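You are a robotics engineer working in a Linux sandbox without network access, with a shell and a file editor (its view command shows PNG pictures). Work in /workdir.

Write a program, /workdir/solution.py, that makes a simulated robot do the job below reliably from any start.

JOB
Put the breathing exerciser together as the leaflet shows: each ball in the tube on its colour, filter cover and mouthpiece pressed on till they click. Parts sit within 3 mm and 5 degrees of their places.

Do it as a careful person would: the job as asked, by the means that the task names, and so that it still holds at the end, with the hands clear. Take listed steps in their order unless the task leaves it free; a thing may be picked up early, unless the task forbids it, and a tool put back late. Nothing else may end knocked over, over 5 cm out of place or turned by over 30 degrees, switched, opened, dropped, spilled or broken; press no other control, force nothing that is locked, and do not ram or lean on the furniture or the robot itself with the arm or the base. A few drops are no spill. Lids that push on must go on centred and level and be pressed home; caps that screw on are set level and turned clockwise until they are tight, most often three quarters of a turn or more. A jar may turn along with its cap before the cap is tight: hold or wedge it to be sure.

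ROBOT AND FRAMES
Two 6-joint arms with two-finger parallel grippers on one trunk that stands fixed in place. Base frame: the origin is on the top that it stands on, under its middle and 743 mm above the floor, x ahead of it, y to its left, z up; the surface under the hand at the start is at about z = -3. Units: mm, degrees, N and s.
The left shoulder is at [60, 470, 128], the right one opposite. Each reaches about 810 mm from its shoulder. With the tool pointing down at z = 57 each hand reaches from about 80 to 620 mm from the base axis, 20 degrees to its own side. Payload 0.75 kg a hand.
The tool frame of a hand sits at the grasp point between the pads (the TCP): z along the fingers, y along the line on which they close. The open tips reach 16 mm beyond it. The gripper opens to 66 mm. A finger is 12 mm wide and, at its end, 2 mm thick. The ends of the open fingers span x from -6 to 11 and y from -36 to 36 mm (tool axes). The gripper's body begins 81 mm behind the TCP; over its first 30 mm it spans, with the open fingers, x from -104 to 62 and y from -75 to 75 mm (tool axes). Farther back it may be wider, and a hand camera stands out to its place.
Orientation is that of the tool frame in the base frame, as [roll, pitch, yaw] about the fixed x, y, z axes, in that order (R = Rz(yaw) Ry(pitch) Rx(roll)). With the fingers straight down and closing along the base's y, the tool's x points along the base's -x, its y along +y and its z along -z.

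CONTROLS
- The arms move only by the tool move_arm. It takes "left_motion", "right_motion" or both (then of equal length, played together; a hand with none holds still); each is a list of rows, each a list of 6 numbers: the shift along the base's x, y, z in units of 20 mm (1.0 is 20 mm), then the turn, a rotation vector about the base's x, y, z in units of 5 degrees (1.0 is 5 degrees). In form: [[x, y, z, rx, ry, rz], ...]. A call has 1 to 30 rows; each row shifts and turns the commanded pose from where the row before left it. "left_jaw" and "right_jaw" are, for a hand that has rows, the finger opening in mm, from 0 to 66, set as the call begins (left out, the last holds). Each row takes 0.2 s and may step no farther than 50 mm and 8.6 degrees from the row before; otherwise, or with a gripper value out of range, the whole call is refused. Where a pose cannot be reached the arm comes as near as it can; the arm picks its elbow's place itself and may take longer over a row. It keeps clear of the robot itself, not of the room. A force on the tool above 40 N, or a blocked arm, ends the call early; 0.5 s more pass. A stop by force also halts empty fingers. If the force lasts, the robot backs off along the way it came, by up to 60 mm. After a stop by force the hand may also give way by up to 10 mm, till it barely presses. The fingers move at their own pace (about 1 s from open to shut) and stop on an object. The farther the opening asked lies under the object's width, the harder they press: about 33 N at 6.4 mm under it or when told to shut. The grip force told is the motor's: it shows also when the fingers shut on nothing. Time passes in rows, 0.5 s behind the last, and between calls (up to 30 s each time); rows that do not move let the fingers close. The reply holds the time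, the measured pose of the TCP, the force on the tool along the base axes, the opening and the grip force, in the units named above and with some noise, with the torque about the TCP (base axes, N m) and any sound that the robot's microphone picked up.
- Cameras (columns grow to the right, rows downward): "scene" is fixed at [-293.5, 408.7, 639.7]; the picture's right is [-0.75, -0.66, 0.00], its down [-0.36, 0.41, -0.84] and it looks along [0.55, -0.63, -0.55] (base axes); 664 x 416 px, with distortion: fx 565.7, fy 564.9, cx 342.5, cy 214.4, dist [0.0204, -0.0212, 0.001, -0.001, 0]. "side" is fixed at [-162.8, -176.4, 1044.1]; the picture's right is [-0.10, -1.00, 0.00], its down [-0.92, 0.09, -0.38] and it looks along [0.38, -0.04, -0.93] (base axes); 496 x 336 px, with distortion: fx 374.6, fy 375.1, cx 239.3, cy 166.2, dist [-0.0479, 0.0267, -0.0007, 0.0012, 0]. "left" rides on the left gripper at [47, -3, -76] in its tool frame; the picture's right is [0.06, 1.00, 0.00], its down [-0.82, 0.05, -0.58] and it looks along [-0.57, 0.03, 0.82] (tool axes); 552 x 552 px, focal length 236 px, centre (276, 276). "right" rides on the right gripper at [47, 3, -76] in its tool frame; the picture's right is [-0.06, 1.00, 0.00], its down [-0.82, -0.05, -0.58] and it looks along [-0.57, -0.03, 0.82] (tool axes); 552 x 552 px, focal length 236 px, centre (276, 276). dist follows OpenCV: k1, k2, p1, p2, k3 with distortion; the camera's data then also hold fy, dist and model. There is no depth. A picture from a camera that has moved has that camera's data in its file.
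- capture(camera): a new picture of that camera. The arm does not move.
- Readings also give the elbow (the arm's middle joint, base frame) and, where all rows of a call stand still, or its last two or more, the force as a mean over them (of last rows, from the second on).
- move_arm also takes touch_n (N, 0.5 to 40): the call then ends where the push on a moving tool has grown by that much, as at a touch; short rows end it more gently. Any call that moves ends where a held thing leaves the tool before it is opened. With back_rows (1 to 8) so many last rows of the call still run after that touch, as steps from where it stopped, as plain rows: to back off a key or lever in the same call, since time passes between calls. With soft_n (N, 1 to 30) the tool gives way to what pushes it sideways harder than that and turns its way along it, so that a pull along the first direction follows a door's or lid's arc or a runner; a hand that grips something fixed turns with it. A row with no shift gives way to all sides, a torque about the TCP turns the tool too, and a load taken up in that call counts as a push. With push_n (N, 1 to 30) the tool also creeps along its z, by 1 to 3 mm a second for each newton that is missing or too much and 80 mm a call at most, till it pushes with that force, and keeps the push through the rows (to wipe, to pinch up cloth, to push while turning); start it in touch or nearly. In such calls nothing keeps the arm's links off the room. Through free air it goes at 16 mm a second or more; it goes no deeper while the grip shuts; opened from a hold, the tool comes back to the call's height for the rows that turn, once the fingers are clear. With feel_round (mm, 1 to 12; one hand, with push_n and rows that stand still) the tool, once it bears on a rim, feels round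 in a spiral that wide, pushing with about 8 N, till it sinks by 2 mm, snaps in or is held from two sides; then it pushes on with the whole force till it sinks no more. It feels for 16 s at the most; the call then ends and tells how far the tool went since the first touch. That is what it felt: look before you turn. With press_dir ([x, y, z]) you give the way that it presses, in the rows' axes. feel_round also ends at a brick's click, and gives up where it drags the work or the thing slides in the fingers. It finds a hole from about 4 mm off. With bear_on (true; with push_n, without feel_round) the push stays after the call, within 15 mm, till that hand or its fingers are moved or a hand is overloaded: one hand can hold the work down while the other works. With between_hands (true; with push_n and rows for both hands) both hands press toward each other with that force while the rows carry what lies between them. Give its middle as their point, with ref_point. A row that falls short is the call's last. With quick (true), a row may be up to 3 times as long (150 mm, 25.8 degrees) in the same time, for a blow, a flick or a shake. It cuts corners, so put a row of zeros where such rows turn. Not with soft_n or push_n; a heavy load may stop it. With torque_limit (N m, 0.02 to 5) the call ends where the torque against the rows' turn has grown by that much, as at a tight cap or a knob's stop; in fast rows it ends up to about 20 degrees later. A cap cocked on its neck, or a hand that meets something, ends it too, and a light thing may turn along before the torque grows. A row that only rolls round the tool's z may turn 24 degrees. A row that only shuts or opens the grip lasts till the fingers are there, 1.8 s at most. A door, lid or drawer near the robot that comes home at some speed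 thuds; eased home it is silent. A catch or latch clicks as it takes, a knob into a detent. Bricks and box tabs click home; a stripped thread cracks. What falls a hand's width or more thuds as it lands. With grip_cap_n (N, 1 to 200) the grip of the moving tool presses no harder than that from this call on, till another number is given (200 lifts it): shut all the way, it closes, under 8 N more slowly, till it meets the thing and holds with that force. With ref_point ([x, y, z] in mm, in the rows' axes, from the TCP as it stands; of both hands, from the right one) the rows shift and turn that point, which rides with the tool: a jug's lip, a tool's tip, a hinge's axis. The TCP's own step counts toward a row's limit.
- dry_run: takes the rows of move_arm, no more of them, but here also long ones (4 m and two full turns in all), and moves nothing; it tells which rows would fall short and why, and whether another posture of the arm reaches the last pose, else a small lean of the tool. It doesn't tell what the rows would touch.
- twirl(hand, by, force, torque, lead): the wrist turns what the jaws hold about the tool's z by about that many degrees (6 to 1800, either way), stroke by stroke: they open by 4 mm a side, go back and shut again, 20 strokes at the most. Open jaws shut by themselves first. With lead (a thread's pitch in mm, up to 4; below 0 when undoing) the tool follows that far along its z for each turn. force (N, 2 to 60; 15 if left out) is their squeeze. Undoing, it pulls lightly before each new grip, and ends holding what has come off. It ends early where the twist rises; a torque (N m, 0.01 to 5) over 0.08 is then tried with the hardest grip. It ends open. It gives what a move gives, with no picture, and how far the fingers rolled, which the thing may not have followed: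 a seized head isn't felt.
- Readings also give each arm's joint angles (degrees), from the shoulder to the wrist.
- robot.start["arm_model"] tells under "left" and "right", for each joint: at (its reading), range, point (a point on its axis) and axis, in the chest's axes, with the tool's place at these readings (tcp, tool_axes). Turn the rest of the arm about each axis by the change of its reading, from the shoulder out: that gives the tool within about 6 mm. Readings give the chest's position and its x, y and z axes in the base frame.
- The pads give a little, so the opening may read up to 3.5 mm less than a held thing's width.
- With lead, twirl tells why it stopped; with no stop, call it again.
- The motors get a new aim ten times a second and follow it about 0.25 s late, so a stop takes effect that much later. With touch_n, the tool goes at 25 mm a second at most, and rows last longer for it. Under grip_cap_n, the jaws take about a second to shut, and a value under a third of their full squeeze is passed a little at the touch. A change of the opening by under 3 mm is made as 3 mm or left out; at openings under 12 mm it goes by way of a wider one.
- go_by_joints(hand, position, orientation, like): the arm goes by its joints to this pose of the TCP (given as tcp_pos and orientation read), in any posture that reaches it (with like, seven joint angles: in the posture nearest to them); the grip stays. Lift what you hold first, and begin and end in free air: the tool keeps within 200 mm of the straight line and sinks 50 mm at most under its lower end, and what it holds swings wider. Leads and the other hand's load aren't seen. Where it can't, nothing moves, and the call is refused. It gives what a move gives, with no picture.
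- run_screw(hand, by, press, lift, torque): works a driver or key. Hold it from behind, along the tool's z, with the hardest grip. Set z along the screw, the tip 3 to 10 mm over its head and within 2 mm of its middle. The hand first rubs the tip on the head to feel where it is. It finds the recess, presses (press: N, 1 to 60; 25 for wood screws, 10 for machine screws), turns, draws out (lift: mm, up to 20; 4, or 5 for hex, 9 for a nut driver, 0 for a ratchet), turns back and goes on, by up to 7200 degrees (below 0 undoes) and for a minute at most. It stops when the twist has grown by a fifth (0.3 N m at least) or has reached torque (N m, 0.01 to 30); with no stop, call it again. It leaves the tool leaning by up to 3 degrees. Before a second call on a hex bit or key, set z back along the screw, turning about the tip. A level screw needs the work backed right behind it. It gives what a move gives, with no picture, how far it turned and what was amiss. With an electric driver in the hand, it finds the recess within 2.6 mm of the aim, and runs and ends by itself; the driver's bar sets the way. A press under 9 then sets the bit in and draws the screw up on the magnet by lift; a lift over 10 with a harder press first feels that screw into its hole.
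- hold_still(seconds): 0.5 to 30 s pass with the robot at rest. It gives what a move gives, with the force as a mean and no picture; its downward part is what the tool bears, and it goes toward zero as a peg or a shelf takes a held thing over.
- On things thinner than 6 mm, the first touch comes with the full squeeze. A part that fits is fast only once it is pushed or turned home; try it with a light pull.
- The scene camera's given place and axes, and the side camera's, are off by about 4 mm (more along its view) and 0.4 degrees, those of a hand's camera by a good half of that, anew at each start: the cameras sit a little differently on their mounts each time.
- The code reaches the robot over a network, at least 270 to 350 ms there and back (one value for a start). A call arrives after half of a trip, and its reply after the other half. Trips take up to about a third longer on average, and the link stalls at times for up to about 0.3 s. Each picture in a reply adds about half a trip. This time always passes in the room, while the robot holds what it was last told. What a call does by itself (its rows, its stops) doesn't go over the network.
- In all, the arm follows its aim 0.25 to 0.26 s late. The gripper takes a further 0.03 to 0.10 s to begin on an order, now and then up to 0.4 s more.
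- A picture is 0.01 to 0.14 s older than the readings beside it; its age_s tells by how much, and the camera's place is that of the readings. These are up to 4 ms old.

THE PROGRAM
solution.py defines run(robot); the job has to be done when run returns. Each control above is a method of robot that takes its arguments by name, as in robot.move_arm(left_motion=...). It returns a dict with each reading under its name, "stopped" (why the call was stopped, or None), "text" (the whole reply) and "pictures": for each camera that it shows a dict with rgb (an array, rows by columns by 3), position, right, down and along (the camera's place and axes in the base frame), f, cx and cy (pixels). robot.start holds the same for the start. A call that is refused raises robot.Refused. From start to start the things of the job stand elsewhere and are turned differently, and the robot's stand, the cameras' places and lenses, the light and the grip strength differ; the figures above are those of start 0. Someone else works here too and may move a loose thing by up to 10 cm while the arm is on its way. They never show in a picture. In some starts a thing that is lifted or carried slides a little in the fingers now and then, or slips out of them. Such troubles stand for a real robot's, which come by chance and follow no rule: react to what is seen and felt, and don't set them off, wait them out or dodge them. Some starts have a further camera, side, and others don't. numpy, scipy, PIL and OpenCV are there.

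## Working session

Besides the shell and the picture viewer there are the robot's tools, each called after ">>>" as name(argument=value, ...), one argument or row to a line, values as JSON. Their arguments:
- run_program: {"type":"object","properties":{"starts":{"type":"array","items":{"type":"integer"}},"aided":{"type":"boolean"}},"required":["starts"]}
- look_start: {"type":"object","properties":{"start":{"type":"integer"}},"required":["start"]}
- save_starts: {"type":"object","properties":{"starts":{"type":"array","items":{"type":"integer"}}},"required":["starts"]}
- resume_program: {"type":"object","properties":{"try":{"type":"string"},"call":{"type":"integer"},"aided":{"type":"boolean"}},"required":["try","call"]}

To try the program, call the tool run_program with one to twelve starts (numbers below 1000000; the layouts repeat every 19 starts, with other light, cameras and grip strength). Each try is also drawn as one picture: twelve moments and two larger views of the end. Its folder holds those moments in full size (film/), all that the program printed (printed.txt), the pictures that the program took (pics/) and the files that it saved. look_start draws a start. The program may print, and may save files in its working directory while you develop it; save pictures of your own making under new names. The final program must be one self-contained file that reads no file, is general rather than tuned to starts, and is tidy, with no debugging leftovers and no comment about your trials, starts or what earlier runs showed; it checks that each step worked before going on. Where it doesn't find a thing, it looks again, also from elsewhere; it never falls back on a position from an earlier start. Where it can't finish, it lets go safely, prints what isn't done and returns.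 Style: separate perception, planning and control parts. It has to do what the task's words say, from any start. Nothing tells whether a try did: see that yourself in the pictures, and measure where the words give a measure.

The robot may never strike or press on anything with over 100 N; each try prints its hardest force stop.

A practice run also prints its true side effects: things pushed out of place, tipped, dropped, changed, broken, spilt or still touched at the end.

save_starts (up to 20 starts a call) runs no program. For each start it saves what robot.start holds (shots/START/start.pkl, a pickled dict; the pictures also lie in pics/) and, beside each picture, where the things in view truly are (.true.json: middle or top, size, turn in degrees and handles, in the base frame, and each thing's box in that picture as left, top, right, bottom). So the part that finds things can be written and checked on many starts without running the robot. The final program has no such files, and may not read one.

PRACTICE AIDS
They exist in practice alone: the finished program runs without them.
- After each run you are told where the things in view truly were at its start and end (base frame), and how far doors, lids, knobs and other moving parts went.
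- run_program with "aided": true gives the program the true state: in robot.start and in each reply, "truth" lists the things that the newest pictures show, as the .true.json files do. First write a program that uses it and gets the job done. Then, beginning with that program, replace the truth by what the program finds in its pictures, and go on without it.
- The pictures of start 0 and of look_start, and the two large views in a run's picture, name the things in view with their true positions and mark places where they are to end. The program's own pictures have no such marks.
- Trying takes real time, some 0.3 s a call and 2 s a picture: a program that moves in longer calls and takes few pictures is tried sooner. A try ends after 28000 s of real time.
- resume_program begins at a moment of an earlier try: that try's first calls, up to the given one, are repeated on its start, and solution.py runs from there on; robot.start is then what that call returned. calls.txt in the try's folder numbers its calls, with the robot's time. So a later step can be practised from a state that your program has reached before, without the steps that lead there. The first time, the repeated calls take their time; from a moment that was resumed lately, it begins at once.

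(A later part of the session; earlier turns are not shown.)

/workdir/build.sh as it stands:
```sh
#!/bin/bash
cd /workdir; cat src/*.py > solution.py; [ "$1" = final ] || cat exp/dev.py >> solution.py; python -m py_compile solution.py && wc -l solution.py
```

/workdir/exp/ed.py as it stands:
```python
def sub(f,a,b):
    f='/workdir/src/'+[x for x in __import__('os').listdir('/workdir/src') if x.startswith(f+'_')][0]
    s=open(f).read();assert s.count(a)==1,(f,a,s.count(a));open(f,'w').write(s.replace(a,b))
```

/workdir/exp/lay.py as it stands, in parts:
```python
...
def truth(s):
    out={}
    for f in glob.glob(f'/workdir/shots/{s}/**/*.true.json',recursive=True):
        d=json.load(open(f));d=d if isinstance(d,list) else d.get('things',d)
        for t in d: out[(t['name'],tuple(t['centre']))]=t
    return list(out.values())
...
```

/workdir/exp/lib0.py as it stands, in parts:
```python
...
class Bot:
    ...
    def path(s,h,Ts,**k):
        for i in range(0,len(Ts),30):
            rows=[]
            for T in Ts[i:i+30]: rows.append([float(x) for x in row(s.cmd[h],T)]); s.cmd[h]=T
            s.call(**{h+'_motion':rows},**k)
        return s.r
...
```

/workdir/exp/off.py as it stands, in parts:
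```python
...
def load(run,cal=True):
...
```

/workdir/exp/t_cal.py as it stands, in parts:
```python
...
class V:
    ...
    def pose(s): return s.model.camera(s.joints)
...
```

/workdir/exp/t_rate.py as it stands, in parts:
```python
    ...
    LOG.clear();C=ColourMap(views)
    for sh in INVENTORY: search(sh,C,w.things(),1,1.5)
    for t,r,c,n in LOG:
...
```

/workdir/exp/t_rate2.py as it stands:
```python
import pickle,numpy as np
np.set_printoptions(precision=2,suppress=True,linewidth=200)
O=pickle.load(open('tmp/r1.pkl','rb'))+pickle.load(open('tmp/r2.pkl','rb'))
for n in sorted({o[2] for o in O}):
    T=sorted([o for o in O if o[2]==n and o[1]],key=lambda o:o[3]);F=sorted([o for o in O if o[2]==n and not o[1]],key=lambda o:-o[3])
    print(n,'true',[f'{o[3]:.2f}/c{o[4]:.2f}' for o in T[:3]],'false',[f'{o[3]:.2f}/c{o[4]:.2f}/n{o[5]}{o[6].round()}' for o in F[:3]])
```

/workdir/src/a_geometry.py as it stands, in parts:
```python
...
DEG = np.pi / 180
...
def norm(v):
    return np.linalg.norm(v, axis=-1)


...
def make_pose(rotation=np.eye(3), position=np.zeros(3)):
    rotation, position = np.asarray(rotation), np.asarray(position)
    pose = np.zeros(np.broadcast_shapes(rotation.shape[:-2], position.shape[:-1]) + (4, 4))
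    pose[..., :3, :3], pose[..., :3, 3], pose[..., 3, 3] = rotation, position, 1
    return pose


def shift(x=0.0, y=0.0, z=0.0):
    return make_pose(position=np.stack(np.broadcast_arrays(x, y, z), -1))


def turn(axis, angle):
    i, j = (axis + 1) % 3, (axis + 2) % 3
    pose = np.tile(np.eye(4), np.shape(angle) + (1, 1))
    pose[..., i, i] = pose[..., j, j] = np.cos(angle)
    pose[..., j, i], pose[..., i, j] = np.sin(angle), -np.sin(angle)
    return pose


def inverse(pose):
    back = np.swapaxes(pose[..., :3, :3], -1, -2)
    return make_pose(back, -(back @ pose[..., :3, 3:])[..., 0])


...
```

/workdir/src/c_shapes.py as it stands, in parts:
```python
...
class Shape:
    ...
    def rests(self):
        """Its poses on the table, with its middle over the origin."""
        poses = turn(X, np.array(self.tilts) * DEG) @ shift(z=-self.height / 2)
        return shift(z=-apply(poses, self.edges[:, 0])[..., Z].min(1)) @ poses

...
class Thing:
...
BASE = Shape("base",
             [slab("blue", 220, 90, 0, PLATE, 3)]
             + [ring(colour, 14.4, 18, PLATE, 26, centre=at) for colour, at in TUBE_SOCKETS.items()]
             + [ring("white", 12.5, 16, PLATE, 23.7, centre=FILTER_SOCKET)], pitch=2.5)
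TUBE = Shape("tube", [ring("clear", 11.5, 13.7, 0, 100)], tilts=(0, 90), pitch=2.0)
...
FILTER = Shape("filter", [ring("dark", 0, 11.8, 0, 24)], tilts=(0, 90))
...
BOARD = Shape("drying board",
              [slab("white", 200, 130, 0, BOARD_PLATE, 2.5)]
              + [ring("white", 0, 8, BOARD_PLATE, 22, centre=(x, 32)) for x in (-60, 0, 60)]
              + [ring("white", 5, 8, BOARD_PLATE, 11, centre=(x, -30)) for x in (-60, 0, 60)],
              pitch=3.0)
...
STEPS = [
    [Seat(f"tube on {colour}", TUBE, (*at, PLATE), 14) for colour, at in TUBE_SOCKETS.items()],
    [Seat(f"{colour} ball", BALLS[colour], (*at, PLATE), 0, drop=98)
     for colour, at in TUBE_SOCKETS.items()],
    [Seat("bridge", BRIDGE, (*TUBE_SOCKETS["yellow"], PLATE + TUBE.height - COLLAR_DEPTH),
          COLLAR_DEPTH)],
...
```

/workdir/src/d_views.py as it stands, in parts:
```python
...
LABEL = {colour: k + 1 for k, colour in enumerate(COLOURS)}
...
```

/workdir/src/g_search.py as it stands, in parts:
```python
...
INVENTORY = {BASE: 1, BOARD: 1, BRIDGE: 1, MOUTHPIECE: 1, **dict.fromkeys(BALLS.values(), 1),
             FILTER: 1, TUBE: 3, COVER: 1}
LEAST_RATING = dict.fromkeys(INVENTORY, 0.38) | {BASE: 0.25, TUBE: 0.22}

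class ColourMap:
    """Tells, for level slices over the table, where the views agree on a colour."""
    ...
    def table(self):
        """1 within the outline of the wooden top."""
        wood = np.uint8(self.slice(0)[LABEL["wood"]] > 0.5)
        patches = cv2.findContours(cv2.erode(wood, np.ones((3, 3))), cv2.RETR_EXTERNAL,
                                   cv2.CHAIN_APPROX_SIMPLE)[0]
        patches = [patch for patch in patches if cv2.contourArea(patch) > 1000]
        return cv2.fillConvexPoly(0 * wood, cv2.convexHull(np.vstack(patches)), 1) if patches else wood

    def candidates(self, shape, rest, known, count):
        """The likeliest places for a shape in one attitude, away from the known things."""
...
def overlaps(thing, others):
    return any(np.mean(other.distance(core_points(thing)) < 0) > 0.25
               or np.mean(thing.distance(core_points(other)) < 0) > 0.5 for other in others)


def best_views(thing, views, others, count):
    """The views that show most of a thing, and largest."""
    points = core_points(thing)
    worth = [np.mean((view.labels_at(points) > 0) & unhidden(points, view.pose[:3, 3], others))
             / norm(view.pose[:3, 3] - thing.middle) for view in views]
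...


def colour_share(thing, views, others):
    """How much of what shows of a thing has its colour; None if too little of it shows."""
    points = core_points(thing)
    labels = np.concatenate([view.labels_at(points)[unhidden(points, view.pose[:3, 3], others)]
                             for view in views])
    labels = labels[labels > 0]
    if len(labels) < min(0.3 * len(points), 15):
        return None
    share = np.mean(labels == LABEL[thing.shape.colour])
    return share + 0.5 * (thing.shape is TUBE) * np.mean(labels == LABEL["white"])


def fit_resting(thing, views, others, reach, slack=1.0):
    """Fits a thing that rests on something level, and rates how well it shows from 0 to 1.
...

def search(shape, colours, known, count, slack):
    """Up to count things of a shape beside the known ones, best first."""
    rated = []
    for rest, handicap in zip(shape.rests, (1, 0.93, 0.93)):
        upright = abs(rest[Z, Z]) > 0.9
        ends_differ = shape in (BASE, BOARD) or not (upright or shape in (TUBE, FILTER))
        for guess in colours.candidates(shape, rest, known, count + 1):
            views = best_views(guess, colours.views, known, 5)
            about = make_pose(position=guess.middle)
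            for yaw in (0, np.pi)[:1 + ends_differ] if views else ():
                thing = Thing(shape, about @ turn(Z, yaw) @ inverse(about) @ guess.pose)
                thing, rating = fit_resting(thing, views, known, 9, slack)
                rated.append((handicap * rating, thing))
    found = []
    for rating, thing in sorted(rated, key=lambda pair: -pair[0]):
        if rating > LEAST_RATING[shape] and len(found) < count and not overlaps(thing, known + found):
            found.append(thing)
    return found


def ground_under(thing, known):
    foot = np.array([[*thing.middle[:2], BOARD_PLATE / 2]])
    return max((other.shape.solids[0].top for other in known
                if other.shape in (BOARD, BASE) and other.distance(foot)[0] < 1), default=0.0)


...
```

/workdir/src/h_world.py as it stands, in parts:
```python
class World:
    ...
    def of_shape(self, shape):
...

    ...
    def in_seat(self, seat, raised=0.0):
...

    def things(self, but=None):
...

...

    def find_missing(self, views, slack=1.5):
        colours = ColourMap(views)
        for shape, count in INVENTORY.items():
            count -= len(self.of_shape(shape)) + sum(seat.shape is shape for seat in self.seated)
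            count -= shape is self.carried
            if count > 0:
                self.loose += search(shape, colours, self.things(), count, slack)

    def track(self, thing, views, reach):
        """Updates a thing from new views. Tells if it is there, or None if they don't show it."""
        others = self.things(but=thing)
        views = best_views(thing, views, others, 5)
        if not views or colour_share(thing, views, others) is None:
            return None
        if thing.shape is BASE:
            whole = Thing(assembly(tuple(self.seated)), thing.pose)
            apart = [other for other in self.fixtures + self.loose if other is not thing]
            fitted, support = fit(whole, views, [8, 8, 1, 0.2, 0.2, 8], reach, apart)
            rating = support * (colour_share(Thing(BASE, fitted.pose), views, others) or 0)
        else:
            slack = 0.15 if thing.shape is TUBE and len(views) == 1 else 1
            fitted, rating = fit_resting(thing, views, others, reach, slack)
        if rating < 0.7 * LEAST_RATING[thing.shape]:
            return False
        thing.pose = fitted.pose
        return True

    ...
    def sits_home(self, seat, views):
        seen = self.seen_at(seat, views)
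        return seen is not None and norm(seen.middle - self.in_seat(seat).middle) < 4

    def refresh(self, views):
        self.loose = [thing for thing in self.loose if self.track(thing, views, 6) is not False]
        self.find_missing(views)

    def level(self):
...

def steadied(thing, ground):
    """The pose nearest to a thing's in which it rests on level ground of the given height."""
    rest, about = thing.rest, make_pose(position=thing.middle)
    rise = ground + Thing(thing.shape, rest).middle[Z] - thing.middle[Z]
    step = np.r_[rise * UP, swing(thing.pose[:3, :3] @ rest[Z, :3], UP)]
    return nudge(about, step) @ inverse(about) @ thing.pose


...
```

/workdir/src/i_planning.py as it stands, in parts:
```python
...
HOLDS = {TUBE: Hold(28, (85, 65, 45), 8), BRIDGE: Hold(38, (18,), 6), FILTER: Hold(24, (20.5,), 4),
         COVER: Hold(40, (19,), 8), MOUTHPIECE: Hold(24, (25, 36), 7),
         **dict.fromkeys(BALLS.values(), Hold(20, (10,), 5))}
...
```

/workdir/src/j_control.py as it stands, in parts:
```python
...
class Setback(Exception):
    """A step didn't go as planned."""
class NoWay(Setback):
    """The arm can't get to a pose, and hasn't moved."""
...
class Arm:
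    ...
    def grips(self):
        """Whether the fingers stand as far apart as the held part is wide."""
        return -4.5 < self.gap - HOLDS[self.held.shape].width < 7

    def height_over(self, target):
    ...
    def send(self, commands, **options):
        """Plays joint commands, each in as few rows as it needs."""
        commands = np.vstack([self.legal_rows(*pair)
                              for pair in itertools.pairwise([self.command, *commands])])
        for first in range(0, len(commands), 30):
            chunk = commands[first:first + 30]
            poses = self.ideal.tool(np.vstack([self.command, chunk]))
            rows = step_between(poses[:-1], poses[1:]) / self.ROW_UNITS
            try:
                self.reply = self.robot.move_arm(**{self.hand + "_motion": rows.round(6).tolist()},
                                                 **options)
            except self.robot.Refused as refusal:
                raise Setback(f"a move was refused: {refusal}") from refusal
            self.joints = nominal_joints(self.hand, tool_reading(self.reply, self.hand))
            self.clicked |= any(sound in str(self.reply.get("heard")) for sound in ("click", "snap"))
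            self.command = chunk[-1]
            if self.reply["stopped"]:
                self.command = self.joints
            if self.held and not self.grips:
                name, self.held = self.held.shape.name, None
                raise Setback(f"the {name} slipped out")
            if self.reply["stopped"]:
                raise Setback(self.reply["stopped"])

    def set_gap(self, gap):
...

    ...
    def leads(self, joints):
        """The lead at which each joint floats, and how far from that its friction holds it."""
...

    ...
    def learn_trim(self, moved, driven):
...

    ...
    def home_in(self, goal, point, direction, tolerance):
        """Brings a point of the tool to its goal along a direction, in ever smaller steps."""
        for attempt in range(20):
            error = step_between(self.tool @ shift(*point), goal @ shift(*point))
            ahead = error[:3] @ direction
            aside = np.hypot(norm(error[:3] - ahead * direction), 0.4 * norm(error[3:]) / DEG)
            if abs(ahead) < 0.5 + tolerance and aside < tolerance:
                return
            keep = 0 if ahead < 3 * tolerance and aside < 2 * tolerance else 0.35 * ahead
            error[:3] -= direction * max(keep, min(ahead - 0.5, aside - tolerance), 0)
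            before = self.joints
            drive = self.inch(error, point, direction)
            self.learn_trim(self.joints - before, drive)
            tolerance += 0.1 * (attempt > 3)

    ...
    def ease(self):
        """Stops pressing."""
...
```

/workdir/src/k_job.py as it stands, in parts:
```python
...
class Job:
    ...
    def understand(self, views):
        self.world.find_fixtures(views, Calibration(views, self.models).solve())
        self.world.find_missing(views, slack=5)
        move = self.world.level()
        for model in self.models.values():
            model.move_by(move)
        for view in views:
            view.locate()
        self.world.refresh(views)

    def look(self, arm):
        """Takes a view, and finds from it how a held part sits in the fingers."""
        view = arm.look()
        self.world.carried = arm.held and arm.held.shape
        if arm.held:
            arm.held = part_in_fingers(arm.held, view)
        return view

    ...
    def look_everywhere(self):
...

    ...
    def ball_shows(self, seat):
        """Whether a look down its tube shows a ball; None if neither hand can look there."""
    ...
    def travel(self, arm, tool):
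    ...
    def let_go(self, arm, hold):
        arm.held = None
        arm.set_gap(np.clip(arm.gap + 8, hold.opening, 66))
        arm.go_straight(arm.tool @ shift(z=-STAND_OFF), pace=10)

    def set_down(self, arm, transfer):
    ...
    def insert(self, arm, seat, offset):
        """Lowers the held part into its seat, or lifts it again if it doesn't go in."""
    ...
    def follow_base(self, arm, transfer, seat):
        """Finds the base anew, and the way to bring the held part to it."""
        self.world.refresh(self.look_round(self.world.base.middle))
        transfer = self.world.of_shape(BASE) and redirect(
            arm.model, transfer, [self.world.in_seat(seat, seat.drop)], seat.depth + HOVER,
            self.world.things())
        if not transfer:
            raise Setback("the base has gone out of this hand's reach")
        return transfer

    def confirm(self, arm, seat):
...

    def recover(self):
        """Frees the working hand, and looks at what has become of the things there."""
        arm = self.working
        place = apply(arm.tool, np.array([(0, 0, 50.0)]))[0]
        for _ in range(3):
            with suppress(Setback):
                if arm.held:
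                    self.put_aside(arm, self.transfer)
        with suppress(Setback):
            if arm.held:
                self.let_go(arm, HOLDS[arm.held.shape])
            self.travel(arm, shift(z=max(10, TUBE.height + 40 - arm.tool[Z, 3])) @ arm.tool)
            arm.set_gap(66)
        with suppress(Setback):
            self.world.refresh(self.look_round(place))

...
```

```bash
cd /workdir && python - <<'E'
exec(open('exp/ed.py').read())
# control
sub('j','''        """Plays joint commands, each in as few rows as it needs."""
''','''        """Plays joint commands, each in as few rows as it needs."""
        if not np.isfinite(commands).all():
            raise NoWay("the arm can't reach there")
''')
sub('j','''            self.command = chunk[-1]
            if self.reply["stopped"]:
                self.command = self.joints
''','''            hitch = self.reply["stopped"] or "out of reach" in self.reply["text"] and "it fell short"
            self.command = self.joints + self.leads(self.joints)[0] if hitch else chunk[-1]
''')
sub('j','''            if self.reply["stopped"]:
                raise Setback(self.reply["stopped"])
''','''            if hitch:
                raise Setback(f"a move ended early: {hitch}")
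''')
sub('j','''        """Whether the fingers stand as far apart as the held part is wide."""
        return -4.5 < self.gap - HOLDS[self.held.shape].width < 7
''','''        """Whether the held part is still between the fingers."""
        return (-4.5 < self.gap - HOLDS[self.held.shape].width < 7
                and "left the tool" not in str(self.reply["stopped"]))
''')
sub('j','''            self.learn_trim(self.joints - before, drive)
            tolerance''','''            if norm(self.force) > 22:
                self.ease()
                raise Setback("the hand met something")
            self.learn_trim(self.joints - before, drive)
            tolerance''')
# search
sub('g','''LEAST_RATING = dict.fromkeys(INVENTORY, 0.38) | {BASE: 0.25, TUBE: 0.22}''',
'''LEAST_RATING = dict.fromkeys(INVENTORY, 0.45) | {BASE: 0.28, FILTER: 0.52, TUBE: 0.25}''')
sub('g','''        """1 within the outline of the wooden top."""''','''        """1 where a place lies well within the outline of the wooden top."""''')
sub('g','''        return cv2.fillConvexPoly(0 * wood, cv2.convexHull(np.vstack(patches)), 1) if patches else wood
''','''        if patches:
            wood = cv2.fillConvexPoly(0 * wood, cv2.convexHull(np.vstack(patches)), 1)
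        return cv2.erode(wood, np.ones((9, 9)), borderValue=0)
''')
sub('g','''    return share + 0.5 * (thing.shape is TUBE) * np.mean(labels == LABEL["white"])
''','''    if thing.shape is TUBE:
        return max(share + 0.5 * np.mean(labels == LABEL["white"]), 0.35)
    return share
''')
s=open('src/g_search.py').read()
a=s.index('def search(');b=s.index('def ground_under')
s=s[:a]+'''def guesses(shape, colours, known, count):
    """Poses in which things of a shape may rest beside the known ones."""
    for rest in shape.rests:
        ends_differ = shape in (BASE, BOARD) or abs(rest[Z, Z]) < 0.9 and shape not in (TUBE, FILTER)
        for guess in colours.candidates(shape, rest, known, count + 1):
            about = make_pose(position=guess.middle)
            for yaw in (0, np.pi)[:1 + ends_differ]:
                yield Thing(shape, about @ turn(Z, yaw) @ inverse(about) @ guess.pose)


def search(guessed, views, known, count, slack):
    """Up to count of the guessed things that the views bear out, best first."""
    rated = []
    for guess in guessed:
        chosen = best_views(guess, views, known, 5)
        if len(chosen) > 1:
            thing, rating = fit_resting(guess, chosen, known, 9, slack)
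            rated.append((rating * (1 if thing.rest is thing.shape.rests[0] else 0.93), thing))
    found = []
    for rating, thing in sorted(rated, key=lambda pair: -pair[0]):
        if rating > LEAST_RATING[thing.shape] and not overlaps(thing, known + found):
            found.append(thing)
    return found[:count]


'''+s[b:]
open('src/g_search.py','w').write(s)
E
sed -n 100,160p src/c_shapes.py; sed -n 20,112p src/f_fitting.py
```

```text
@dataclass(eq=False)
class Shape:
    """A kind of thing. Its origin is the middle of its foot and z is up, as it is assembled.

    tilts lists the angles (degrees about x) at which it can rest on a table.
    """

    name: str
    solids: list
    tilts: tuple = (0,)
    pitch: float = 1.5

    @cached_property
    def edges(self):
        return np.vstack([solid.edges(self.pitch) for solid in self.solids])

    @cached_property
    def edge_colours(self):
        return [solid.colour for solid in self.solids for _ in solid.edges(self.pitch)]

    @cached_property
    def height(self):
        return max(solid.top for solid in self.solids)

    @cached_property
    def half_size(self):
        return abs(self.edges[:, 0] - UP * self.height / 2).max(0)

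    @property
    def colour(self):
        return self.solids[0].colour

    @property
    def is_round(self):
        return not any(self.solids[0].core)

    @cached_property
    def rests(self):
        """Its poses on the table, with its middle over the origin."""
        poses = turn(X, np.array(self.tilts) * DEG) @ shift(z=-self.height / 2)
        return shift(z=-apply(poses, self.edges[:, 0])[..., Z].min(1)) @ poses

    def distance(self, points):
        return np.min([solid.distance(points) for solid in self.solids], 0)

    def contains(self, points):
        return np.any([solid.contains(points) for solid in self.solids], 0)


@dataclass(eq=False)
class Thing:
    shape: Shape
    pose: np.ndarray

    @property
    def middle(self):
        return self.pose[:3, 3] + self.pose[:3, Z] * self.shape.height / 2

    @property
    def rest(self):


def visible_edges(thing, view, others, most=600):
    """Edge points that show in a view, the way across each, and the label within outlines."""
    points, first, second = thing.shape.edges.transpose(1, 0, 2)
    sight = unit(apply(inverse(thing.pose), view.pose[None, :3, 3]) - points)
    a, b = (first * sight).sum(1), (second * sight).sum(1)
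    outline = a * b < 0
    keep = outline | (np.minimum(a, b) > 0.08) & ((first * second).sum(1) < 0.8)
    keep &= np.random.default_rng(0).random(len(keep)) * keep.sum() < most
    labels = np.array([LABEL[colour] for colour in thing.shape.edge_colours]) * outline
    across = unit(np.cross(np.cross(first, second), sight))
    across *= np.where((across * (first + second)).sum(1, keepdims=True) < 0, -1, 1)
    steps = np.arange(1, min(100, 2 * norm(thing.shape.half_size)), 1.7)[:, None]
    lines = (points + 0.15 * across)[keep, None] + sight[keep, None] * steps
    keep[keep] = ~thing.shape.contains(lines).any(1)
    points = apply(thing.pose, points)
    keep &= apply(inverse(view.pose), points)[:, Z] > 20
    keep[keep] = unhidden(points[keep], view.pose[:3, 3], others)
    return points[keep], across[keep] @ thing.pose[:3, :3].T, labels[keep]


def edge_candidates(thing, view, others, frame, reach, most):
    """Searches across each visible edge for changes of colour, up to reach mm either way.

    Returns their offsets in pixels and their likelihoods, and by how many pixels each edge
    moves as the thing shifts and turns in the given frame.
    """
    points, across, labels = visible_edges(thing, view, others, most)
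    if len(points) < 8:
        return None
    local, normals = apply(inverse(view.pose), points), across @ view.pose[:3, :2]
    scale = view.lens[0, 0] / local[:, Z] / norm(normals)
    pixels, normals = view.pixels(local), unit(normals)
    half = int(4 * (3.5 + reach * np.median(scale)))
    offsets = np.arange(-half, half + 1) / 4
    lanes = pixels[:, None] + normals[:, None] * offsets[:, None]
    sideways = (normals[:, ::-1] * [1, -1])[:, None]
    profile = sum(np.float32(sample(view.rgb, lanes + k * sideways)) for k in (-1, 0, 1)) / 3
    change = ndimage.gaussian_filter1d(profile, 2.5, axis=1, order=1, mode="nearest") * 4
    strength = norm(change @ CONTRASTS.T) / (profile.mean() + 20)
    shown = ndimage.minimum_filter1d(sample(view.clear, lanes), 13) > 0
    strength *= (strength == ndimage.maximum_filter1d(strength, 7)) & shown
    own = np.float32(sample(view.labels, lanes, cv2.INTER_NEAREST) == labels[:, None])
    drop = -ndimage.gaussian_filter1d(own * (labels > 0)[:, None], 8, order=1) * 20
    likelihood = strength ** 2 / (strength ** 2 + 0.03 ** 2) * (0.4 + 0.6 * np.clip(drop, -0.5, 1))
    best = np.argsort(-likelihood, 1)[:, :6]
    slopes = np.c_[across @ frame[:3, :3], np.cross(points - frame[:3, 3], across) @ frame[:3, :3]]
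    keep = shown[:, half]
    return (offsets[best][keep], np.take_along_axis(likelihood, best, 1)[keep],
            (slopes * scale[:, None])[keep])


def settle(offsets, likelihood, slopes, expected, spread, reach):
    """The step that best puts the edges on candidates, and the share of them that lie on one."""
    scale = norm(slopes[:, :3])[:, None]
    trial = np.minimum(spread, reach / 2 / (np.sqrt(((slopes / scale) ** 2).mean(0)) + 1e-9))
    steps = np.random.default_rng(0).normal(size=(min(1 + 3 * int(reach - 1), 20), 6)) * trial * 0.7
    steps[0] = 0
    for width in np.geomspace(reach / 4, 0.15, 12):
        blur = np.hypot(0.45, width * scale)
        miss = offsets - (steps @ slopes.T)[..., None]
        odds = likelihood * np.exp(-0.5 * (miss / blur) ** 2) / 0.1
        weight = odds / (1 + odds.sum(2, keepdims=True)) / (2 * blur) ** 2
        normal = (slopes.T * weight.sum(2)[:, None]) @ slopes + np.diag(spread ** -2)
        pull = (weight * offsets).sum(2) @ slopes + expected / spread ** 2
        steps = np.linalg.solve(normal, pull[..., None])[..., 0]
    merit = np.log1p(odds.sum(2)).sum(1) / 4 - 0.5 * norm((steps - expected) / spread) ** 2
    return steps[merit.argmax()], np.minimum(odds[merit.argmax()].sum(1) / 3, 1).mean()


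def fit(thing, views, spread, reach, others=(), frame=None):
    """Moves a thing onto its edges in the views. Returns it and the share of edges found.

    spread tells how far it may shift (mm) and turn (degrees) in the frame, which by default
    has the base frame's axes and lies in the thing's middle.
    """
    frame = make_pose(position=thing.middle) if frame is None else frame
    spread = np.array(spread) * np.repeat([1, DEG], 3)
    in_frame, moved, support = inverse(frame) @ thing.pose, np.zeros(6), 0.0
    for lane, most in ((reach, 600), (max(reach / 3, 1.5), 900), (1.0, 2000)):
        pivot = frame @ shift(*moved[:3])
        found = [edge_candidates(thing, view, others, pivot, lane, most / len(views))
                 for view in views]
        found = [np.vstack(part) for part in zip(*filter(None, found))]
        if not found or len(found[0]) < 12:
            return thing, 0.0
        step, support = settle(*found, -moved, spread, lane)
        moved += step
        thing = Thing(thing.shape, frame @ nudge(np.eye(4), moved) @ in_frame)
    return thing, support
```

```bash
cd /workdir && python - <<'E'
exec(open('exp/ed.py').read())
s=open('src/g_search.py').read()
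a=s.index('def search(');b=s.index('    found = []\n    for rating, thing in sorted')
s=s[:a]+'''def search(guessed, views, known, count, slacks):
    """Up to count of the guessed things that the views bear out, best first."""
    rated = []
    for guess in guessed:
        chosen = best_views(guess, views, known, 5)
        for slack, trust in zip(slacks, (1, 0.85)) if len(chosen) > 1 else ():
            thing, rating = fit_resting(guess, chosen, known, 9, slack)
            rated.append((rating * trust * (1 if guess.pose[Z, Z] > 0.9 else 0.93), thing))
'''+s[b:]
open('src/g_search.py','w').write(s)
s=open('src/h_world.py').read()
a=s.index('    def find_missing');b=s.index('    def track')
s=s[:a]+'''    def open_seats(self, shape):
        """The empty seats for a shape, if its turn has come and a part would show in them."""
        due = next((step for step in STEPS if not set(step) <= set(self.seated)), [])
        return [seat for seat in due if seat.shape is shape and seat not in self.seated
                and not seat.drop and self.of_shape(BASE)]

    def find_missing(self, views, slacks):
        colours = ColourMap(views)
        for shape, count in INVENTORY.items():
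            count -= len(self.of_shape(shape)) + sum(seat.shape is shape for seat in self.seated)
            count -= shape is self.carried
            if count > 0:
                guessed = [*guesses(shape, colours, self.things(), count),
                           *map(self.in_seat, self.open_seats(shape))]
                self.loose += search(guessed, views, self.things(), count, slacks)

'''+s[b:]
open('src/h_world.py','w').write(s)
sub('h','''        self.loose = [thing for thing in self.loose if self.track(thing, views, 6) is not False]
        self.find_missing(views)
''','''        """Follows what has moved and finds what was lost, be it askew or in its seat."""
        self.loose = [thing for thing in self.loose if self.track(thing, views, 6) is not False]
        self.find_missing(views, slacks=(1.5, 40))
        for part in list(self.loose):
            for seat in self.open_seats(part.shape):
                if not seat.ledge and coincide(part, self.in_seat(seat)):
                    self.loose.remove(part)
                    self.seated.append(seat)
''')
sub('h','''        return seen is not None and norm(seen.middle - self.in_seat(seat).middle) < 4
''','''        return seen is not None and coincide(seen, self.in_seat(seat))
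''')
sub('h','''def steadied(''','''def coincide(thing, other):
    return (norm(thing.middle - other.middle) < 4
            and abs(thing.pose[:3, Z] @ other.pose[:3, Z]) > np.cos(7 * DEG))


def steadied(''')
sub('k','self.world.find_missing(views, slack=5)','self.world.find_missing(views, slacks=[5])')
sub('k','''        if not transfer:
            self.world.refresh(self.look_everywhere())
            return
''','''        if not transfer:
            self.seek(seats)
            return
''')
sub('k','''    def recover(self):''','''    def seek(self, seats):
        """Looks for the missing parts: down the tubes for balls, or else all over the table."""
        world = self.world
        filled = [seat for seat in seats if seat.drop and world.of_shape(BASE)
                  and not world.of_shape(seat.shape) and self.ball_shows(seat)]
        world.seated += filled
        if not filled:
            world.refresh(self.look_everywhere())

    def recover(self):''')
sub('k','''            if arm.held:
                self.let_go(arm, HOLDS[arm.held.shape])
            self.travel(arm, shift(z=max''','''            arm.held = None
            if arm.squeezes:
                arm.set_gap(min(arm.gap + 15, 66))
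            self.travel(arm, shift(z=max''')
sub('j','''    @property
    def grips(self):''','''    @property
    def squeezes(self):
        return self.reply[self.hand + "_grasp_force"] > 3

    @property
    def grips(self):''')
E
sed -i 's/search(sh,C,w.things(),1,1.5)/search(guesses(sh,C,w.things(),1),views,w.things(),1,(1.5,40))/' exp/t_rate.py
./build.sh; (python exp/t_rate.py tmp/r1.pkl 011_start0 011_start1 012_start2 012_start3 012_start4 007_start8 > tmp/p1.txt & python exp/t_rate.py tmp/r2.pkl 012_start5 012_start6 012_start7 007_start9 007_start10 007_start11 > tmp/p2.txt; wait); cat tmp/p1.txt tmp/p2.txt | grep -v '\[\]'; python exp/t_rate2.py
```

```text
2088 solution.py
012_start6 missed ['tube']
base true ['0.49/c0.72', '0.50/c0.67', '0.51/c0.69'] false ['0.35/c0.89/n5[276. -34.  24.]', '0.30/c0.91/n5[ 285. -100.   23.]', '0.26/c0.85/n5[275. -34.  25.]']
bridge true ['0.79/c0.99', '0.85/c1.00', '0.85/c1.00'] false ['0.46/c0.87/n5[ 259. -137.   20.]', '0.44/c0.85/n5[ 259. -137.   21.]', '0.33/c0.89/n5[ 353. -107.   24.]']
drying board true ['0.63/c1.00', '0.63/c1.00', '0.65/c1.00'] false ['0.15/c0.55/n5[   2. -182.   13.]', '0.13/c0.55/n5[   1. -184.   11.]', '0.13/c0.55/n5[   1. -180.   13.]']
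filter true ['0.63/c0.74', '0.72/c0.85', '0.83/c0.92'] false ['0.48/c1.00/n3[   2. -356.   20.]', '0.46/c0.90/n3[ 500. -765.   11.]', '0.45/c0.89/n3[ 500. -765.   11.]']
filter cover true ['0.59/c0.96', '0.61/c0.94', '0.61/c0.96'] false ['0.31/c0.97/n5[367. 167.  15.]', '0.30/c0.97/n5[420. 109.  14.]', '0.25/c0.96/n5[457. 256.  12.]']
green ball true ['0.82/c0.96', '0.85/c0.98', '0.87/c1.00'] false ['0.25/c0.50/n4[538. 579.   7.]', '0.24/c0.50/n4[542. 585.   4.]', '0.07/c0.19/n5[272. 618.   9.]']
mouthpiece true ['0.66/c1.00', '0.71/c1.00', '0.73/c1.00'] false ['0.13/c0.44/n5[ 433. -213.   24.]', '0.10/c0.38/n5[ 432. -215.   25.]', '0.08/c0.31/n5[ 586. -342.   23.]']
red ball true ['0.64/c0.91', '0.70/c0.99', '0.74/c0.93'] false ['0.08/c0.17/n5[270.  18.  21.]', '0.08/c0.17/n5[270.  18.  21.]', '0.08/c0.21/n5[294. -42.  21.]']
tube true ['0.32/c0.72', '0.33/c0.55', '0.36/c0.59'] false ['0.36/c0.55/n5[265. 182.  49.]', '0.36/c0.55/n5[265. 182.  49.]', '0.23/c0.75/n5[163. 562.  46.]']
yellow ball true ['0.66/c0.83', '0.66/c0.99', '0.67/c0.99'] false ['0.08/c0.19/n5[233. -95.  21.]', '0.07/c0.21/n5[292. -41.  22.]']
```

```bash
cd /workdir && python - <<'E'
import pickle,numpy as np,sys
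sys.path.insert(0,'exp');from lay import truth
O=pickle.load(open('tmp/r1.pkl','rb'))+pickle.load(open('tmp/r2.pkl','rb'))
T=sorted([o for o in O if o[2]=='tube' and o[1]],key=lambda o:o[3]/o[4]);F=sorted([o for o in O if o[2]=='tube' and not o[1] and o[4]],key=lambda o:-o[3]/o[4])
for o in T[:6]+F[:8]: print(o[0],o[1],f'sup {o[3]/o[4]:.2f} c{o[4]:.2f}',o[5],o[6].round())
P=np.array([t['centre'] for s in range(19) for t in truth(s) if not any(w in t['name'] for w in('pot','leaf'))]);print(P.min(0),P.max(0))
E
```

```text
012_start6 True sup 0.44 c0.72 2 [ -53. -364.   14.]
007_start11 True sup 0.54 c0.67 5 [162.  53.  49.]
012_start7 True sup 0.56 c0.88 5 [369. -26.  50.]
012_start4 True sup 0.56 c0.85 5 [280.  14.  49.]
007_start8 True sup 0.57 c0.92 5 [400. -18.  50.]
012_start3 True sup 0.57 c0.71 5 [300. 346.  49.]
012_start6 False sup 0.66 c0.55 5 [265. 182.  49.]
012_start6 False sup 0.65 c0.55 5 [265. 182.  49.]
007_start9 False sup 0.35 c0.35 5 [ 74. 234.  16.]
007_start8 False sup 0.34 c0.59 5 [170. 541.  50.]
007_start10 False sup 0.33 c0.35 5 [245. -32.  22.]
012_start2 False sup 0.33 c0.44 5 [ 171. -408.   35.]
007_start10 False sup 0.33 c0.35 5 [244. -33.  24.]
012_start3 False sup 0.33 c0.47 5 [ 158. -559.   57.]
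[  79. -582.    0.] [636. 422.  55.]
```

```bash
cd /workdir && python - <<'E'
exec(open('exp/ed.py').read())
sub('g','''        return max(share + 0.5 * np.mean(labels == LABEL["white"]), 0.35)''','''        return np.clip(2 * share + np.mean(labels == LABEL["white"]), 0.7, 1)''')
sub('g','''    """How much of what shows of a thing has its colour; None if too little of it shows."""''','''    """How much of what shows of a thing has its colour; None if too little of it shows.

    A clear tube takes on the colours behind it, so less is asked of it.
    """''')
sub('g','TUBE: 0.25}','TUBE: 0.42}')
sub('g','''            rated.append((rating * trust * (1 if guess.pose[Z, Z] > 0.9 else 0.93), thing))''','''            trust *= min(0.7 + 0.1 * len(chosen), 1) * (1 if guess.pose[Z, Z] > 0.9 else 0.93)
            rated.append((rating * trust, thing))''')
E
./build.sh
```

```text
2092 solution.py
```

>>> run_program(
  starts=[8,9,10,11,12,13,14,15],
  aided=true,
)

```text
start 8: the program ran to its end; ended at 634 s after 427 calls; force stops 0; side effects: none; picture: runs/014_start8/film.png
truly, at the start (base frame, mm): exerciser base middle [245.0, -44.0, 10.0], turned 83.0 degrees; clear tube middle [407.0, 268.0, 55.0], turned -42.0 degrees; red ball middle [172.0, 251.0, 7.0], turned 53.0 degrees; clear tube middle [425.0, 34.0, 10.0], turned -180.0 degrees; yellow ball middle [365.0, -184.0, 7.0], turned -15.0 degrees; clear tube middle [397.0, -16.0, 47.0], turned -11.0 degrees; green ball middle [403.0, 322.0, 7.0], turned 66.0 degrees; top bridge middle [194.0, -348.0, 8.0], turned 103.0 degrees; filter middle [445.0, -256.0, 9.0], turned -123.0 degrees; filter cover middle [580.0, -287.0, 19.0], turned 140.0 degrees; mouthpiece middle [389.0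, -68.0, 10.0], turned -174.0 degrees; drying board middle [443.0, 185.0, 8.0], turned -92.0 degrees; exerciser leaflet middle [626.0, -25.0, 129.0], turned -91.0 degrees; pot of basil middle [636.0, 494.0, 122.0], turned -79.0 degrees
truly, at the end (base frame, mm): exerciser base middle [247.0, -47.0, 10.0], turned 83.0 degrees; clear tube middle [241.0, -31.0, 59.0], turned -84.0 degrees; red ball middle [231.0, -120.0, 19.0], turned 30.0 degrees; clear tube middle [235.0, -76.0, 59.0], turned 68.0 degrees; yellow ball middle [235.0, -77.0, 19.0], turned 23.0 degrees; clear tube middle [230.0, -120.0, 59.0], turned 6.0 degrees; green ball middle [240.0, -30.0, 19.0], turned 59.0 degrees; top bridge middle [235.0, -76.0, 110.0], turned -97.0 degrees; filter middle [248.0, 32.0, 21.0], turned 145.0 degrees; filter cover middle [248.0, 31.0, 31.0], turned -42.0 degrees; mouthpiece middle [248.0, 31.0, 63.0], turned 24.0 degrees
The exerciser is put together.

start 9: the program ran to its end; ended at 676 s after 452 calls; force stops 0; side effects: none; picture: runs/014_start9/film.png
truly, at the start (base frame, mm): exerciser base middle [358.0, -60.0, 13.0], turned -163.0 degrees; clear tube middle [193.0, 178.0, 50.0], turned -179.0 degrees; red ball middle [303.0, 138.0, 10.0], turned 176.0 degrees; clear tube middle [88.0, 199.0, 50.0], turned 151.0 degrees; yellow ball middle [165.0, -48.0, 10.0], turned -46.0 degrees; clear tube middle [119.0, 30.0, 50.0], turned -66.0 degrees; green ball middle [250.0, 31.0, 10.0], turned -95.0 degrees; top bridge middle [483.0, -312.0, 11.0], turned 71.0 degrees; filter middle [360.0, 110.0, 12.0], turned -59.0 degrees; filter cover middle [320.0, -198.0, 22.0], turned 86.0 degrees; mouthpiece middle [391.0, -161.0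, 13.0], turned -142.0 degrees; drying board middle [362.0, 284.0, 11.0], turned -85.0 degrees; exerciser leaflet middle [581.0, 51.0, 132.0], turned -85.0 degrees
truly, at the end (base frame, mm): exerciser base middle [359.0, -58.0, 13.0], turned -163.0 degrees; clear tube middle [390.0, -57.0, 62.0], turned 120.0 degrees; red ball middle [433.0, -43.0, 22.0], turned 93.0 degrees; clear tube middle [433.0, -44.0, 62.0], turned 148.0 degrees; yellow ball middle [388.0, -58.0, 22.0], turned -77.0 degrees; clear tube middle [347.0, -70.0, 62.0], turned -52.0 degrees; green ball middle [348.0, -70.0, 22.0], turned -153.0 degrees; top bridge middle [390.0, -57.0, 113.0], turned 18.0 degrees; filter middle [287.0, -89.0, 24.0], turned -52.0 degrees; filter cover middle [286.0, -89.0, 34.0], turned 112.0 degrees; mouthpiece middle [287.0, -89.0, 65.0], turned -130.0 degrees; drying board middle [362.0, 284.0, 11.0], turned -85.0 degrees
The exerciser is put together.

start 10: the program ran to its end; ended at 572 s after 391 calls; force stops 0; side effects: none; picture: runs/014_start10/film.png
truly, at the start (base frame, mm): exerciser base middle [278.0, -96.0, 4.0], turned -88.0 degrees; clear tube middle [223.0, 205.0, 41.0], turned 114.0 degrees; red ball middle [276.0, 336.0, 1.0], turned 128.0 degrees; clear tube middle [463.0, 363.0, 41.0], turned 112.0 degrees; yellow ball middle [410.0, -14.0, 1.0], turned -44.0 degrees; clear tube middle [334.0, 27.0, 5.0], turned -177.0 degrees; green ball middle [482.0, 259.0, 1.0], turned -180.0 degrees; top bridge middle [223.0, -391.0, 2.0], turned -180.0 degrees; filter middle [471.0, -341.0, 3.0], turned 140.0 degrees; filter cover middle [376.0, -310.0, 13.0], turned -41.0 degrees; mouthpiece middle [454.0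, -273.0, 4.0], turned 162.0 degrees; drying board middle [398.0, 188.0, 2.0], turned -88.0 degrees; exerciser leaflet middle [599.0, -68.0, 124.0], turned -89.0 degrees
truly, at the end (base frame, mm): exerciser base middle [278.0, -96.0, 4.0], turned -88.0 degrees; clear tube middle [284.0, -21.0, 53.0], turned 111.0 degrees; red ball middle [284.0, -21.0, 13.0], turned 72.0 degrees; clear tube middle [285.0, -66.0, 53.0], turned -66.0 degrees; yellow ball middle [286.0, -67.0, 13.0], turned 7.0 degrees; clear tube middle [287.0, -111.0, 53.0], turned 62.0 degrees; green ball middle [287.0, -111.0, 13.0], turned 100.0 degrees; top bridge middle [285.0, -66.0, 104.0], turned -88.0 degrees; filter middle [289.0, -174.0, 15.0], turned 145.0 degrees; filter cover middle [289.0, -174.0, 26.0], turned -14.0 degrees; mouthpiece middle [289.0, -174.0, 58.0], turned -75.0 degrees; pot of basil middle [589.0, 484.0, 116.0], turned -76.0 degrees; drying board middle [398.0, 188.0, 2.0], turned -88.0 degrees
The exerciser is put together.

start 11: the program ran to its end; ended at 561 s after 391 calls; force stops 0; side effects: none; picture: runs/014_start11/film.png
truly, at the start (base frame, mm): exerciser base middle [272.0, -34.0, 3.0], turned -75.0 degrees; clear tube middle [288.0, 380.0, 40.0], turned -34.0 degrees; red ball middle [228.0, 139.0, 0.0], turned -160.0 degrees; clear tube middle [435.0, 308.0, 4.0], turned 104.0 degrees; yellow ball middle [142.0, -129.0, 0.0], turned 134.0 degrees; clear tube middle [157.0, 53.0, 40.0], turned -116.0 degrees; green ball middle [79.0, 88.0, 0.0], turned -170.0 degrees; top bridge middle [265.0, -202.0, 1.0], turned 9.0 degrees; filter middle [411.0, 11.0, 2.0], turned -79.0 degrees; filter cover middle [398.0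, -95.0, 12.0], turned 64.0 degrees; mouthpiece middle [336.0, -344.0, 4.0], turned 141.0 degrees; exerciser leaflet middle [544.0, 22.0, 123.0], turned -80.0 degrees; drying board middle [310.0, 228.0, 1.0], turned -76.0 degrees
truly, at the end (base frame, mm): exerciser base middle [270.0, -37.0, 3.0], turned -76.0 degrees; clear tube middle [270.0, -5.0, 52.0], turned -84.0 degrees; red ball middle [260.0, 38.0, 12.0], turned 155.0 degrees; clear tube middle [281.0, -49.0, 52.0], turned -136.0 degrees; yellow ball middle [272.0, -5.0, 12.0], turned 162.0 degrees; clear tube middle [260.0, 38.0, 52.0], turned -102.0 degrees; green ball middle [282.0, -49.0, 12.0], turned 114.0 degrees; top bridge middle [271.0, -5.0, 103.0], turned 104.0 degrees; filter middle [297.0, -110.0, 14.0], turned -37.0 degrees; filter cover middle [297.0, -110.0, 25.0], turned 67.0 degrees; mouthpiece middle [297.0, -110.0, 56.0], turned -62.0 degrees; pot of basil middle [448.0, 553.0, 115.0], turned -68.0 degrees; drying board middle [310.0, 228.0, 1.0], turned -76.0 degrees
The exerciser is put together.

start 12: the program ran to its end; ended at 1129 s after 657 calls; force stops 0; side effects: none; picture: runs/014_start12/film.png
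truly, at the start (base frame, mm): exerciser base middle [222.0, -45.0, 13.0], turned -148.0 degrees; clear tube middle [298.0, 422.0, 50.0], turned 59.0 degrees; red ball middle [234.0, 284.0, 10.0], turned 105.0 degrees; clear tube middle [225.0, 84.0, 50.0], turned -59.0 degrees; yellow ball middle [465.0, 212.0, 10.0], turned 83.0 degrees; clear tube middle [261.0, 168.0, 50.0], turned 77.0 degrees; green ball middle [439.0, -12.0, 10.0], turned 140.0 degrees; top bridge middle [351.0, -148.0, 11.0], turned -152.0 degrees; filter middle [448.0, -103.0, 12.0], turned -28.0 degrees; filter cover middle [296.0, -355.0, 22.0], turned 22.0 degrees; mouthpiece middle [441.0, -383.0, 13.0], turned -161.0 degrees; drying board middle [355.0, 250.0, 11.0], turned -76.0 degrees; exerciser leaflet middle [595.0, -48.0, 132.0], turned -76.0 degrees
truly, at the end (base frame, mm): exerciser base middle [222.0, -44.0, 13.0], turned -148.0 degrees; clear tube middle [252.0, -35.0, 62.0], turned 93.0 degrees; red ball middle [290.0, -11.0, 22.0], turned -26.0 degrees; clear tube middle [290.0, -11.0, 62.0], turned -35.0 degrees; yellow ball middle [252.0, -34.0, 22.0], turned -34.0 degrees; clear tube middle [214.0, -59.0, 62.0], turned 74.0 degrees; green ball middle [213.0, -60.0, 22.0], turned 110.0 degrees; top bridge middle [252.0, -35.0, 113.0], turned -148.0 degrees; filter middle [161.0, -92.0, 24.0], turned -29.0 degrees; filter cover middle [247.0, -261.0, 17.0], turned -3.0 degrees; mouthpiece middle [441.0, -383.0, 13.0], turned -161.0 degrees; pot of basil middle [477.0, 581.0, 125.0], turned -64.0 degrees; drying board middle [355.0, 250.0, 11.0], turned -76.0 degrees
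Looking again: the filter cover slipped out.
Not done: filter cover, mouthpiece.

start 13: the program ran to its end; ended at 977 s after 671 calls; force stops 0; side effects: none; picture: runs/014_start13/film.png
truly, at the start (base frame, mm): exerciser base middle [258.0, -107.0, 12.0], turned 149.0 degrees; clear tube middle [386.0, 41.0, 12.0], turned 165.0 degrees; red ball middle [520.0, 342.0, 9.0], turned 111.0 degrees; clear tube middle [451.0, 27.0, 49.0], turned 44.0 degrees; yellow ball middle [505.0, 63.0, 9.0], turned 71.0 degrees; clear tube middle [240.0, 85.0, 49.0], turned -26.0 degrees; green ball middle [340.0, 153.0, 9.0], turned 124.0 degrees; top bridge middle [419.0, -285.0, 10.0], turned 5.0 degrees; filter middle [446.0, -331.0, 11.0], turned 102.0 degrees; filter cover middle [457.0, -114.0, 21.0], turned -99.0 degrees; mouthpiece middle [389.0, -480.0, 12.0], turned 158.0 degrees; drying board middle [440.0, 199.0, 10.0], turned -85.0 degrees; exerciser leaflet middle [655.0, -59.0, 131.0], turned -87.0 degrees
truly, at the end (base frame, mm): exerciser base middle [261.0, -104.0, 12.0], turned 151.0 degrees; clear tube middle [283.0, -126.0, 61.0], turned 16.0 degrees; red ball middle [323.0, -148.0, 21.0], turned -144.0 degrees; clear tube middle [244.0, -104.0, 61.0], turned 19.0 degrees; yellow ball middle [283.0, -126.0, 21.0], turned 48.0 degrees; clear tube middle [322.0, -148.0, 61.0], turned -56.0 degrees; green ball middle [243.0, -103.0, 21.0], turned 59.0 degrees; top bridge middle [283.0, -126.0, 112.0], turned -30.0 degrees; filter middle [189.0, -73.0, 23.0], turned 63.0 degrees; filter cover middle [189.0, -73.0, 33.0], turned -151.0 degrees; mouthpiece middle [188.0, -73.0, 65.0], turned -151.0 degrees; pot of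 basil middle [616.0, 504.0, 124.0], turned -73.0 degrees; drying board middle [440.0, 199.0, 10.0], turned -85.0 degrees
Looking again: the tube isn't where it was.
Looking again: the tube isn't where it was.
Looking again: the tube isn't where it was.
Looking again: the tube isn't where it was.
Looking again: the tube isn't where it was.
Looking again: there is no free way.
The exerciser is put together.

start 14: the program ran to its end; ended at 692 s after 468 calls; force stops 0; side effects: none; picture: runs/014_start14/film.png
truly, at the start (base frame, mm): exerciser base middle [177.0, -57.0, 5.0], turned -172.0 degrees; clear tube middle [370.0, -57.0, 42.0], turned 125.0 degrees; red ball middle [562.0, 198.0, 2.0], turned 2.0 degrees; clear tube middle [358.0, 338.0, 42.0], turned 108.0 degrees; yellow ball middle [224.0, 228.0, 2.0], turned -34.0 degrees; clear tube middle [424.0, 349.0, 42.0], turned 29.0 degrees; green ball middle [418.0, 6.0, 2.0], turned -57.0 degrees; top bridge middle [352.0, -371.0, 3.0], turned -8.0 degrees; filter middle [440.0, -80.0, 4.0], turned -152.0 degrees; filter cover middle [312.0, -215.0, 14.0], turned -7.0 degrees; mouthpiece middle [340.0, -501.0, 6.0], turned -3.0 degrees; drying board middle [423.0, 165.0, 3.0], turned -94.0 degrees; exerciser leaflet middle [609.0, -84.0, 125.0], turned -94.0 degrees
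truly, at the end (base frame, mm): exerciser base middle [177.0, -55.0, 5.0], turned -172.0 degrees; clear tube middle [252.0, -53.0, 54.0], turned 136.0 degrees; red ball middle [252.0, -52.0, 14.0], turned -65.0 degrees; clear tube middle [163.0, -65.0, 54.0], turned 32.0 degrees; yellow ball middle [208.0, -60.0, 14.0], turned 4.0 degrees; clear tube middle [207.0, -59.0, 54.0], turned 58.0 degrees; green ball middle [163.0, -67.0, 14.0], turned -106.0 degrees; top bridge middle [208.0, -58.0, 105.0], turned 8.0 degrees; filter middle [101.0, -74.0, 16.0], turned -144.0 degrees; filter cover middle [101.0, -75.0, 27.0], turned -85.0 degrees; mouthpiece middle [101.0, -75.0, 58.0], turned -115.0 degrees
Looking again: there is no free way.
The exerciser is put together.

start 15: the program ran to its end; ended at 601 s after 380 calls; force stops 0; side effects: none; picture: runs/014_start15/film.png
truly, at the start (base frame, mm): exerciser base middle [217.0, -51.0, 7.0], turned -149.0 degrees; clear tube middle [545.0, 157.0, 44.0], turned 61.0 degrees; red ball middle [366.0, -228.0, 4.0], turned -22.0 degrees; clear tube middle [237.0, 110.0, 44.0], turned -49.0 degrees; yellow ball middle [423.0, -21.0, 4.0], turned 159.0 degrees; clear tube middle [399.0, 267.0, 44.0], turned -82.0 degrees; green ball middle [539.0, 209.0, 4.0], turned -34.0 degrees; top bridge middle [379.0, -439.0, 5.0], turned -113.0 degrees; filter middle [369.0, -122.0, 6.0], turned -153.0 degrees; filter cover middle [113.0, -290.0, 16.0], turned -152.0 degrees; mouthpiece middle [268.0, -203.0, 7.0], turned 87.0 degrees; drying board middle [411.0, 114.0, 5.0], turned -88.0 degrees; exerciser leaflet middle [617.0, -130.0, 126.0], turned -88.0 degrees
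truly, at the end (base frame, mm): exerciser base middle [217.0, -53.0, 7.0], turned -149.0 degrees; clear tube middle [248.0, -44.0, 56.0], turned -57.0 degrees; red ball middle [286.0, -20.0, 16.0], turned -35.0 degrees; clear tube middle [209.0, -67.0, 56.0], turned -54.0 degrees; yellow ball middle [247.0, -45.0, 16.0], turned 101.0 degrees; clear tube middle [286.0, -21.0, 56.0], turned -108.0 degrees; green ball middle [208.0, -66.0, 16.0], turned -136.0 degrees; top bridge middle [247.0, -44.0, 107.0], turned -149.0 degrees; filter middle [155.0, -99.0, 18.0], turned -170.0 degrees; filter cover middle [154.0, -99.0, 28.0], turned -40.0 degrees; mouthpiece middle [155.0, -99.0, 59.0], turned 168.0 degrees; pot of basil middle [603.0, 409.0, 119.0], turned -76.0 degrees
Looking again: the mouthpiece isn't where it was.
The exerciser is put together.
```

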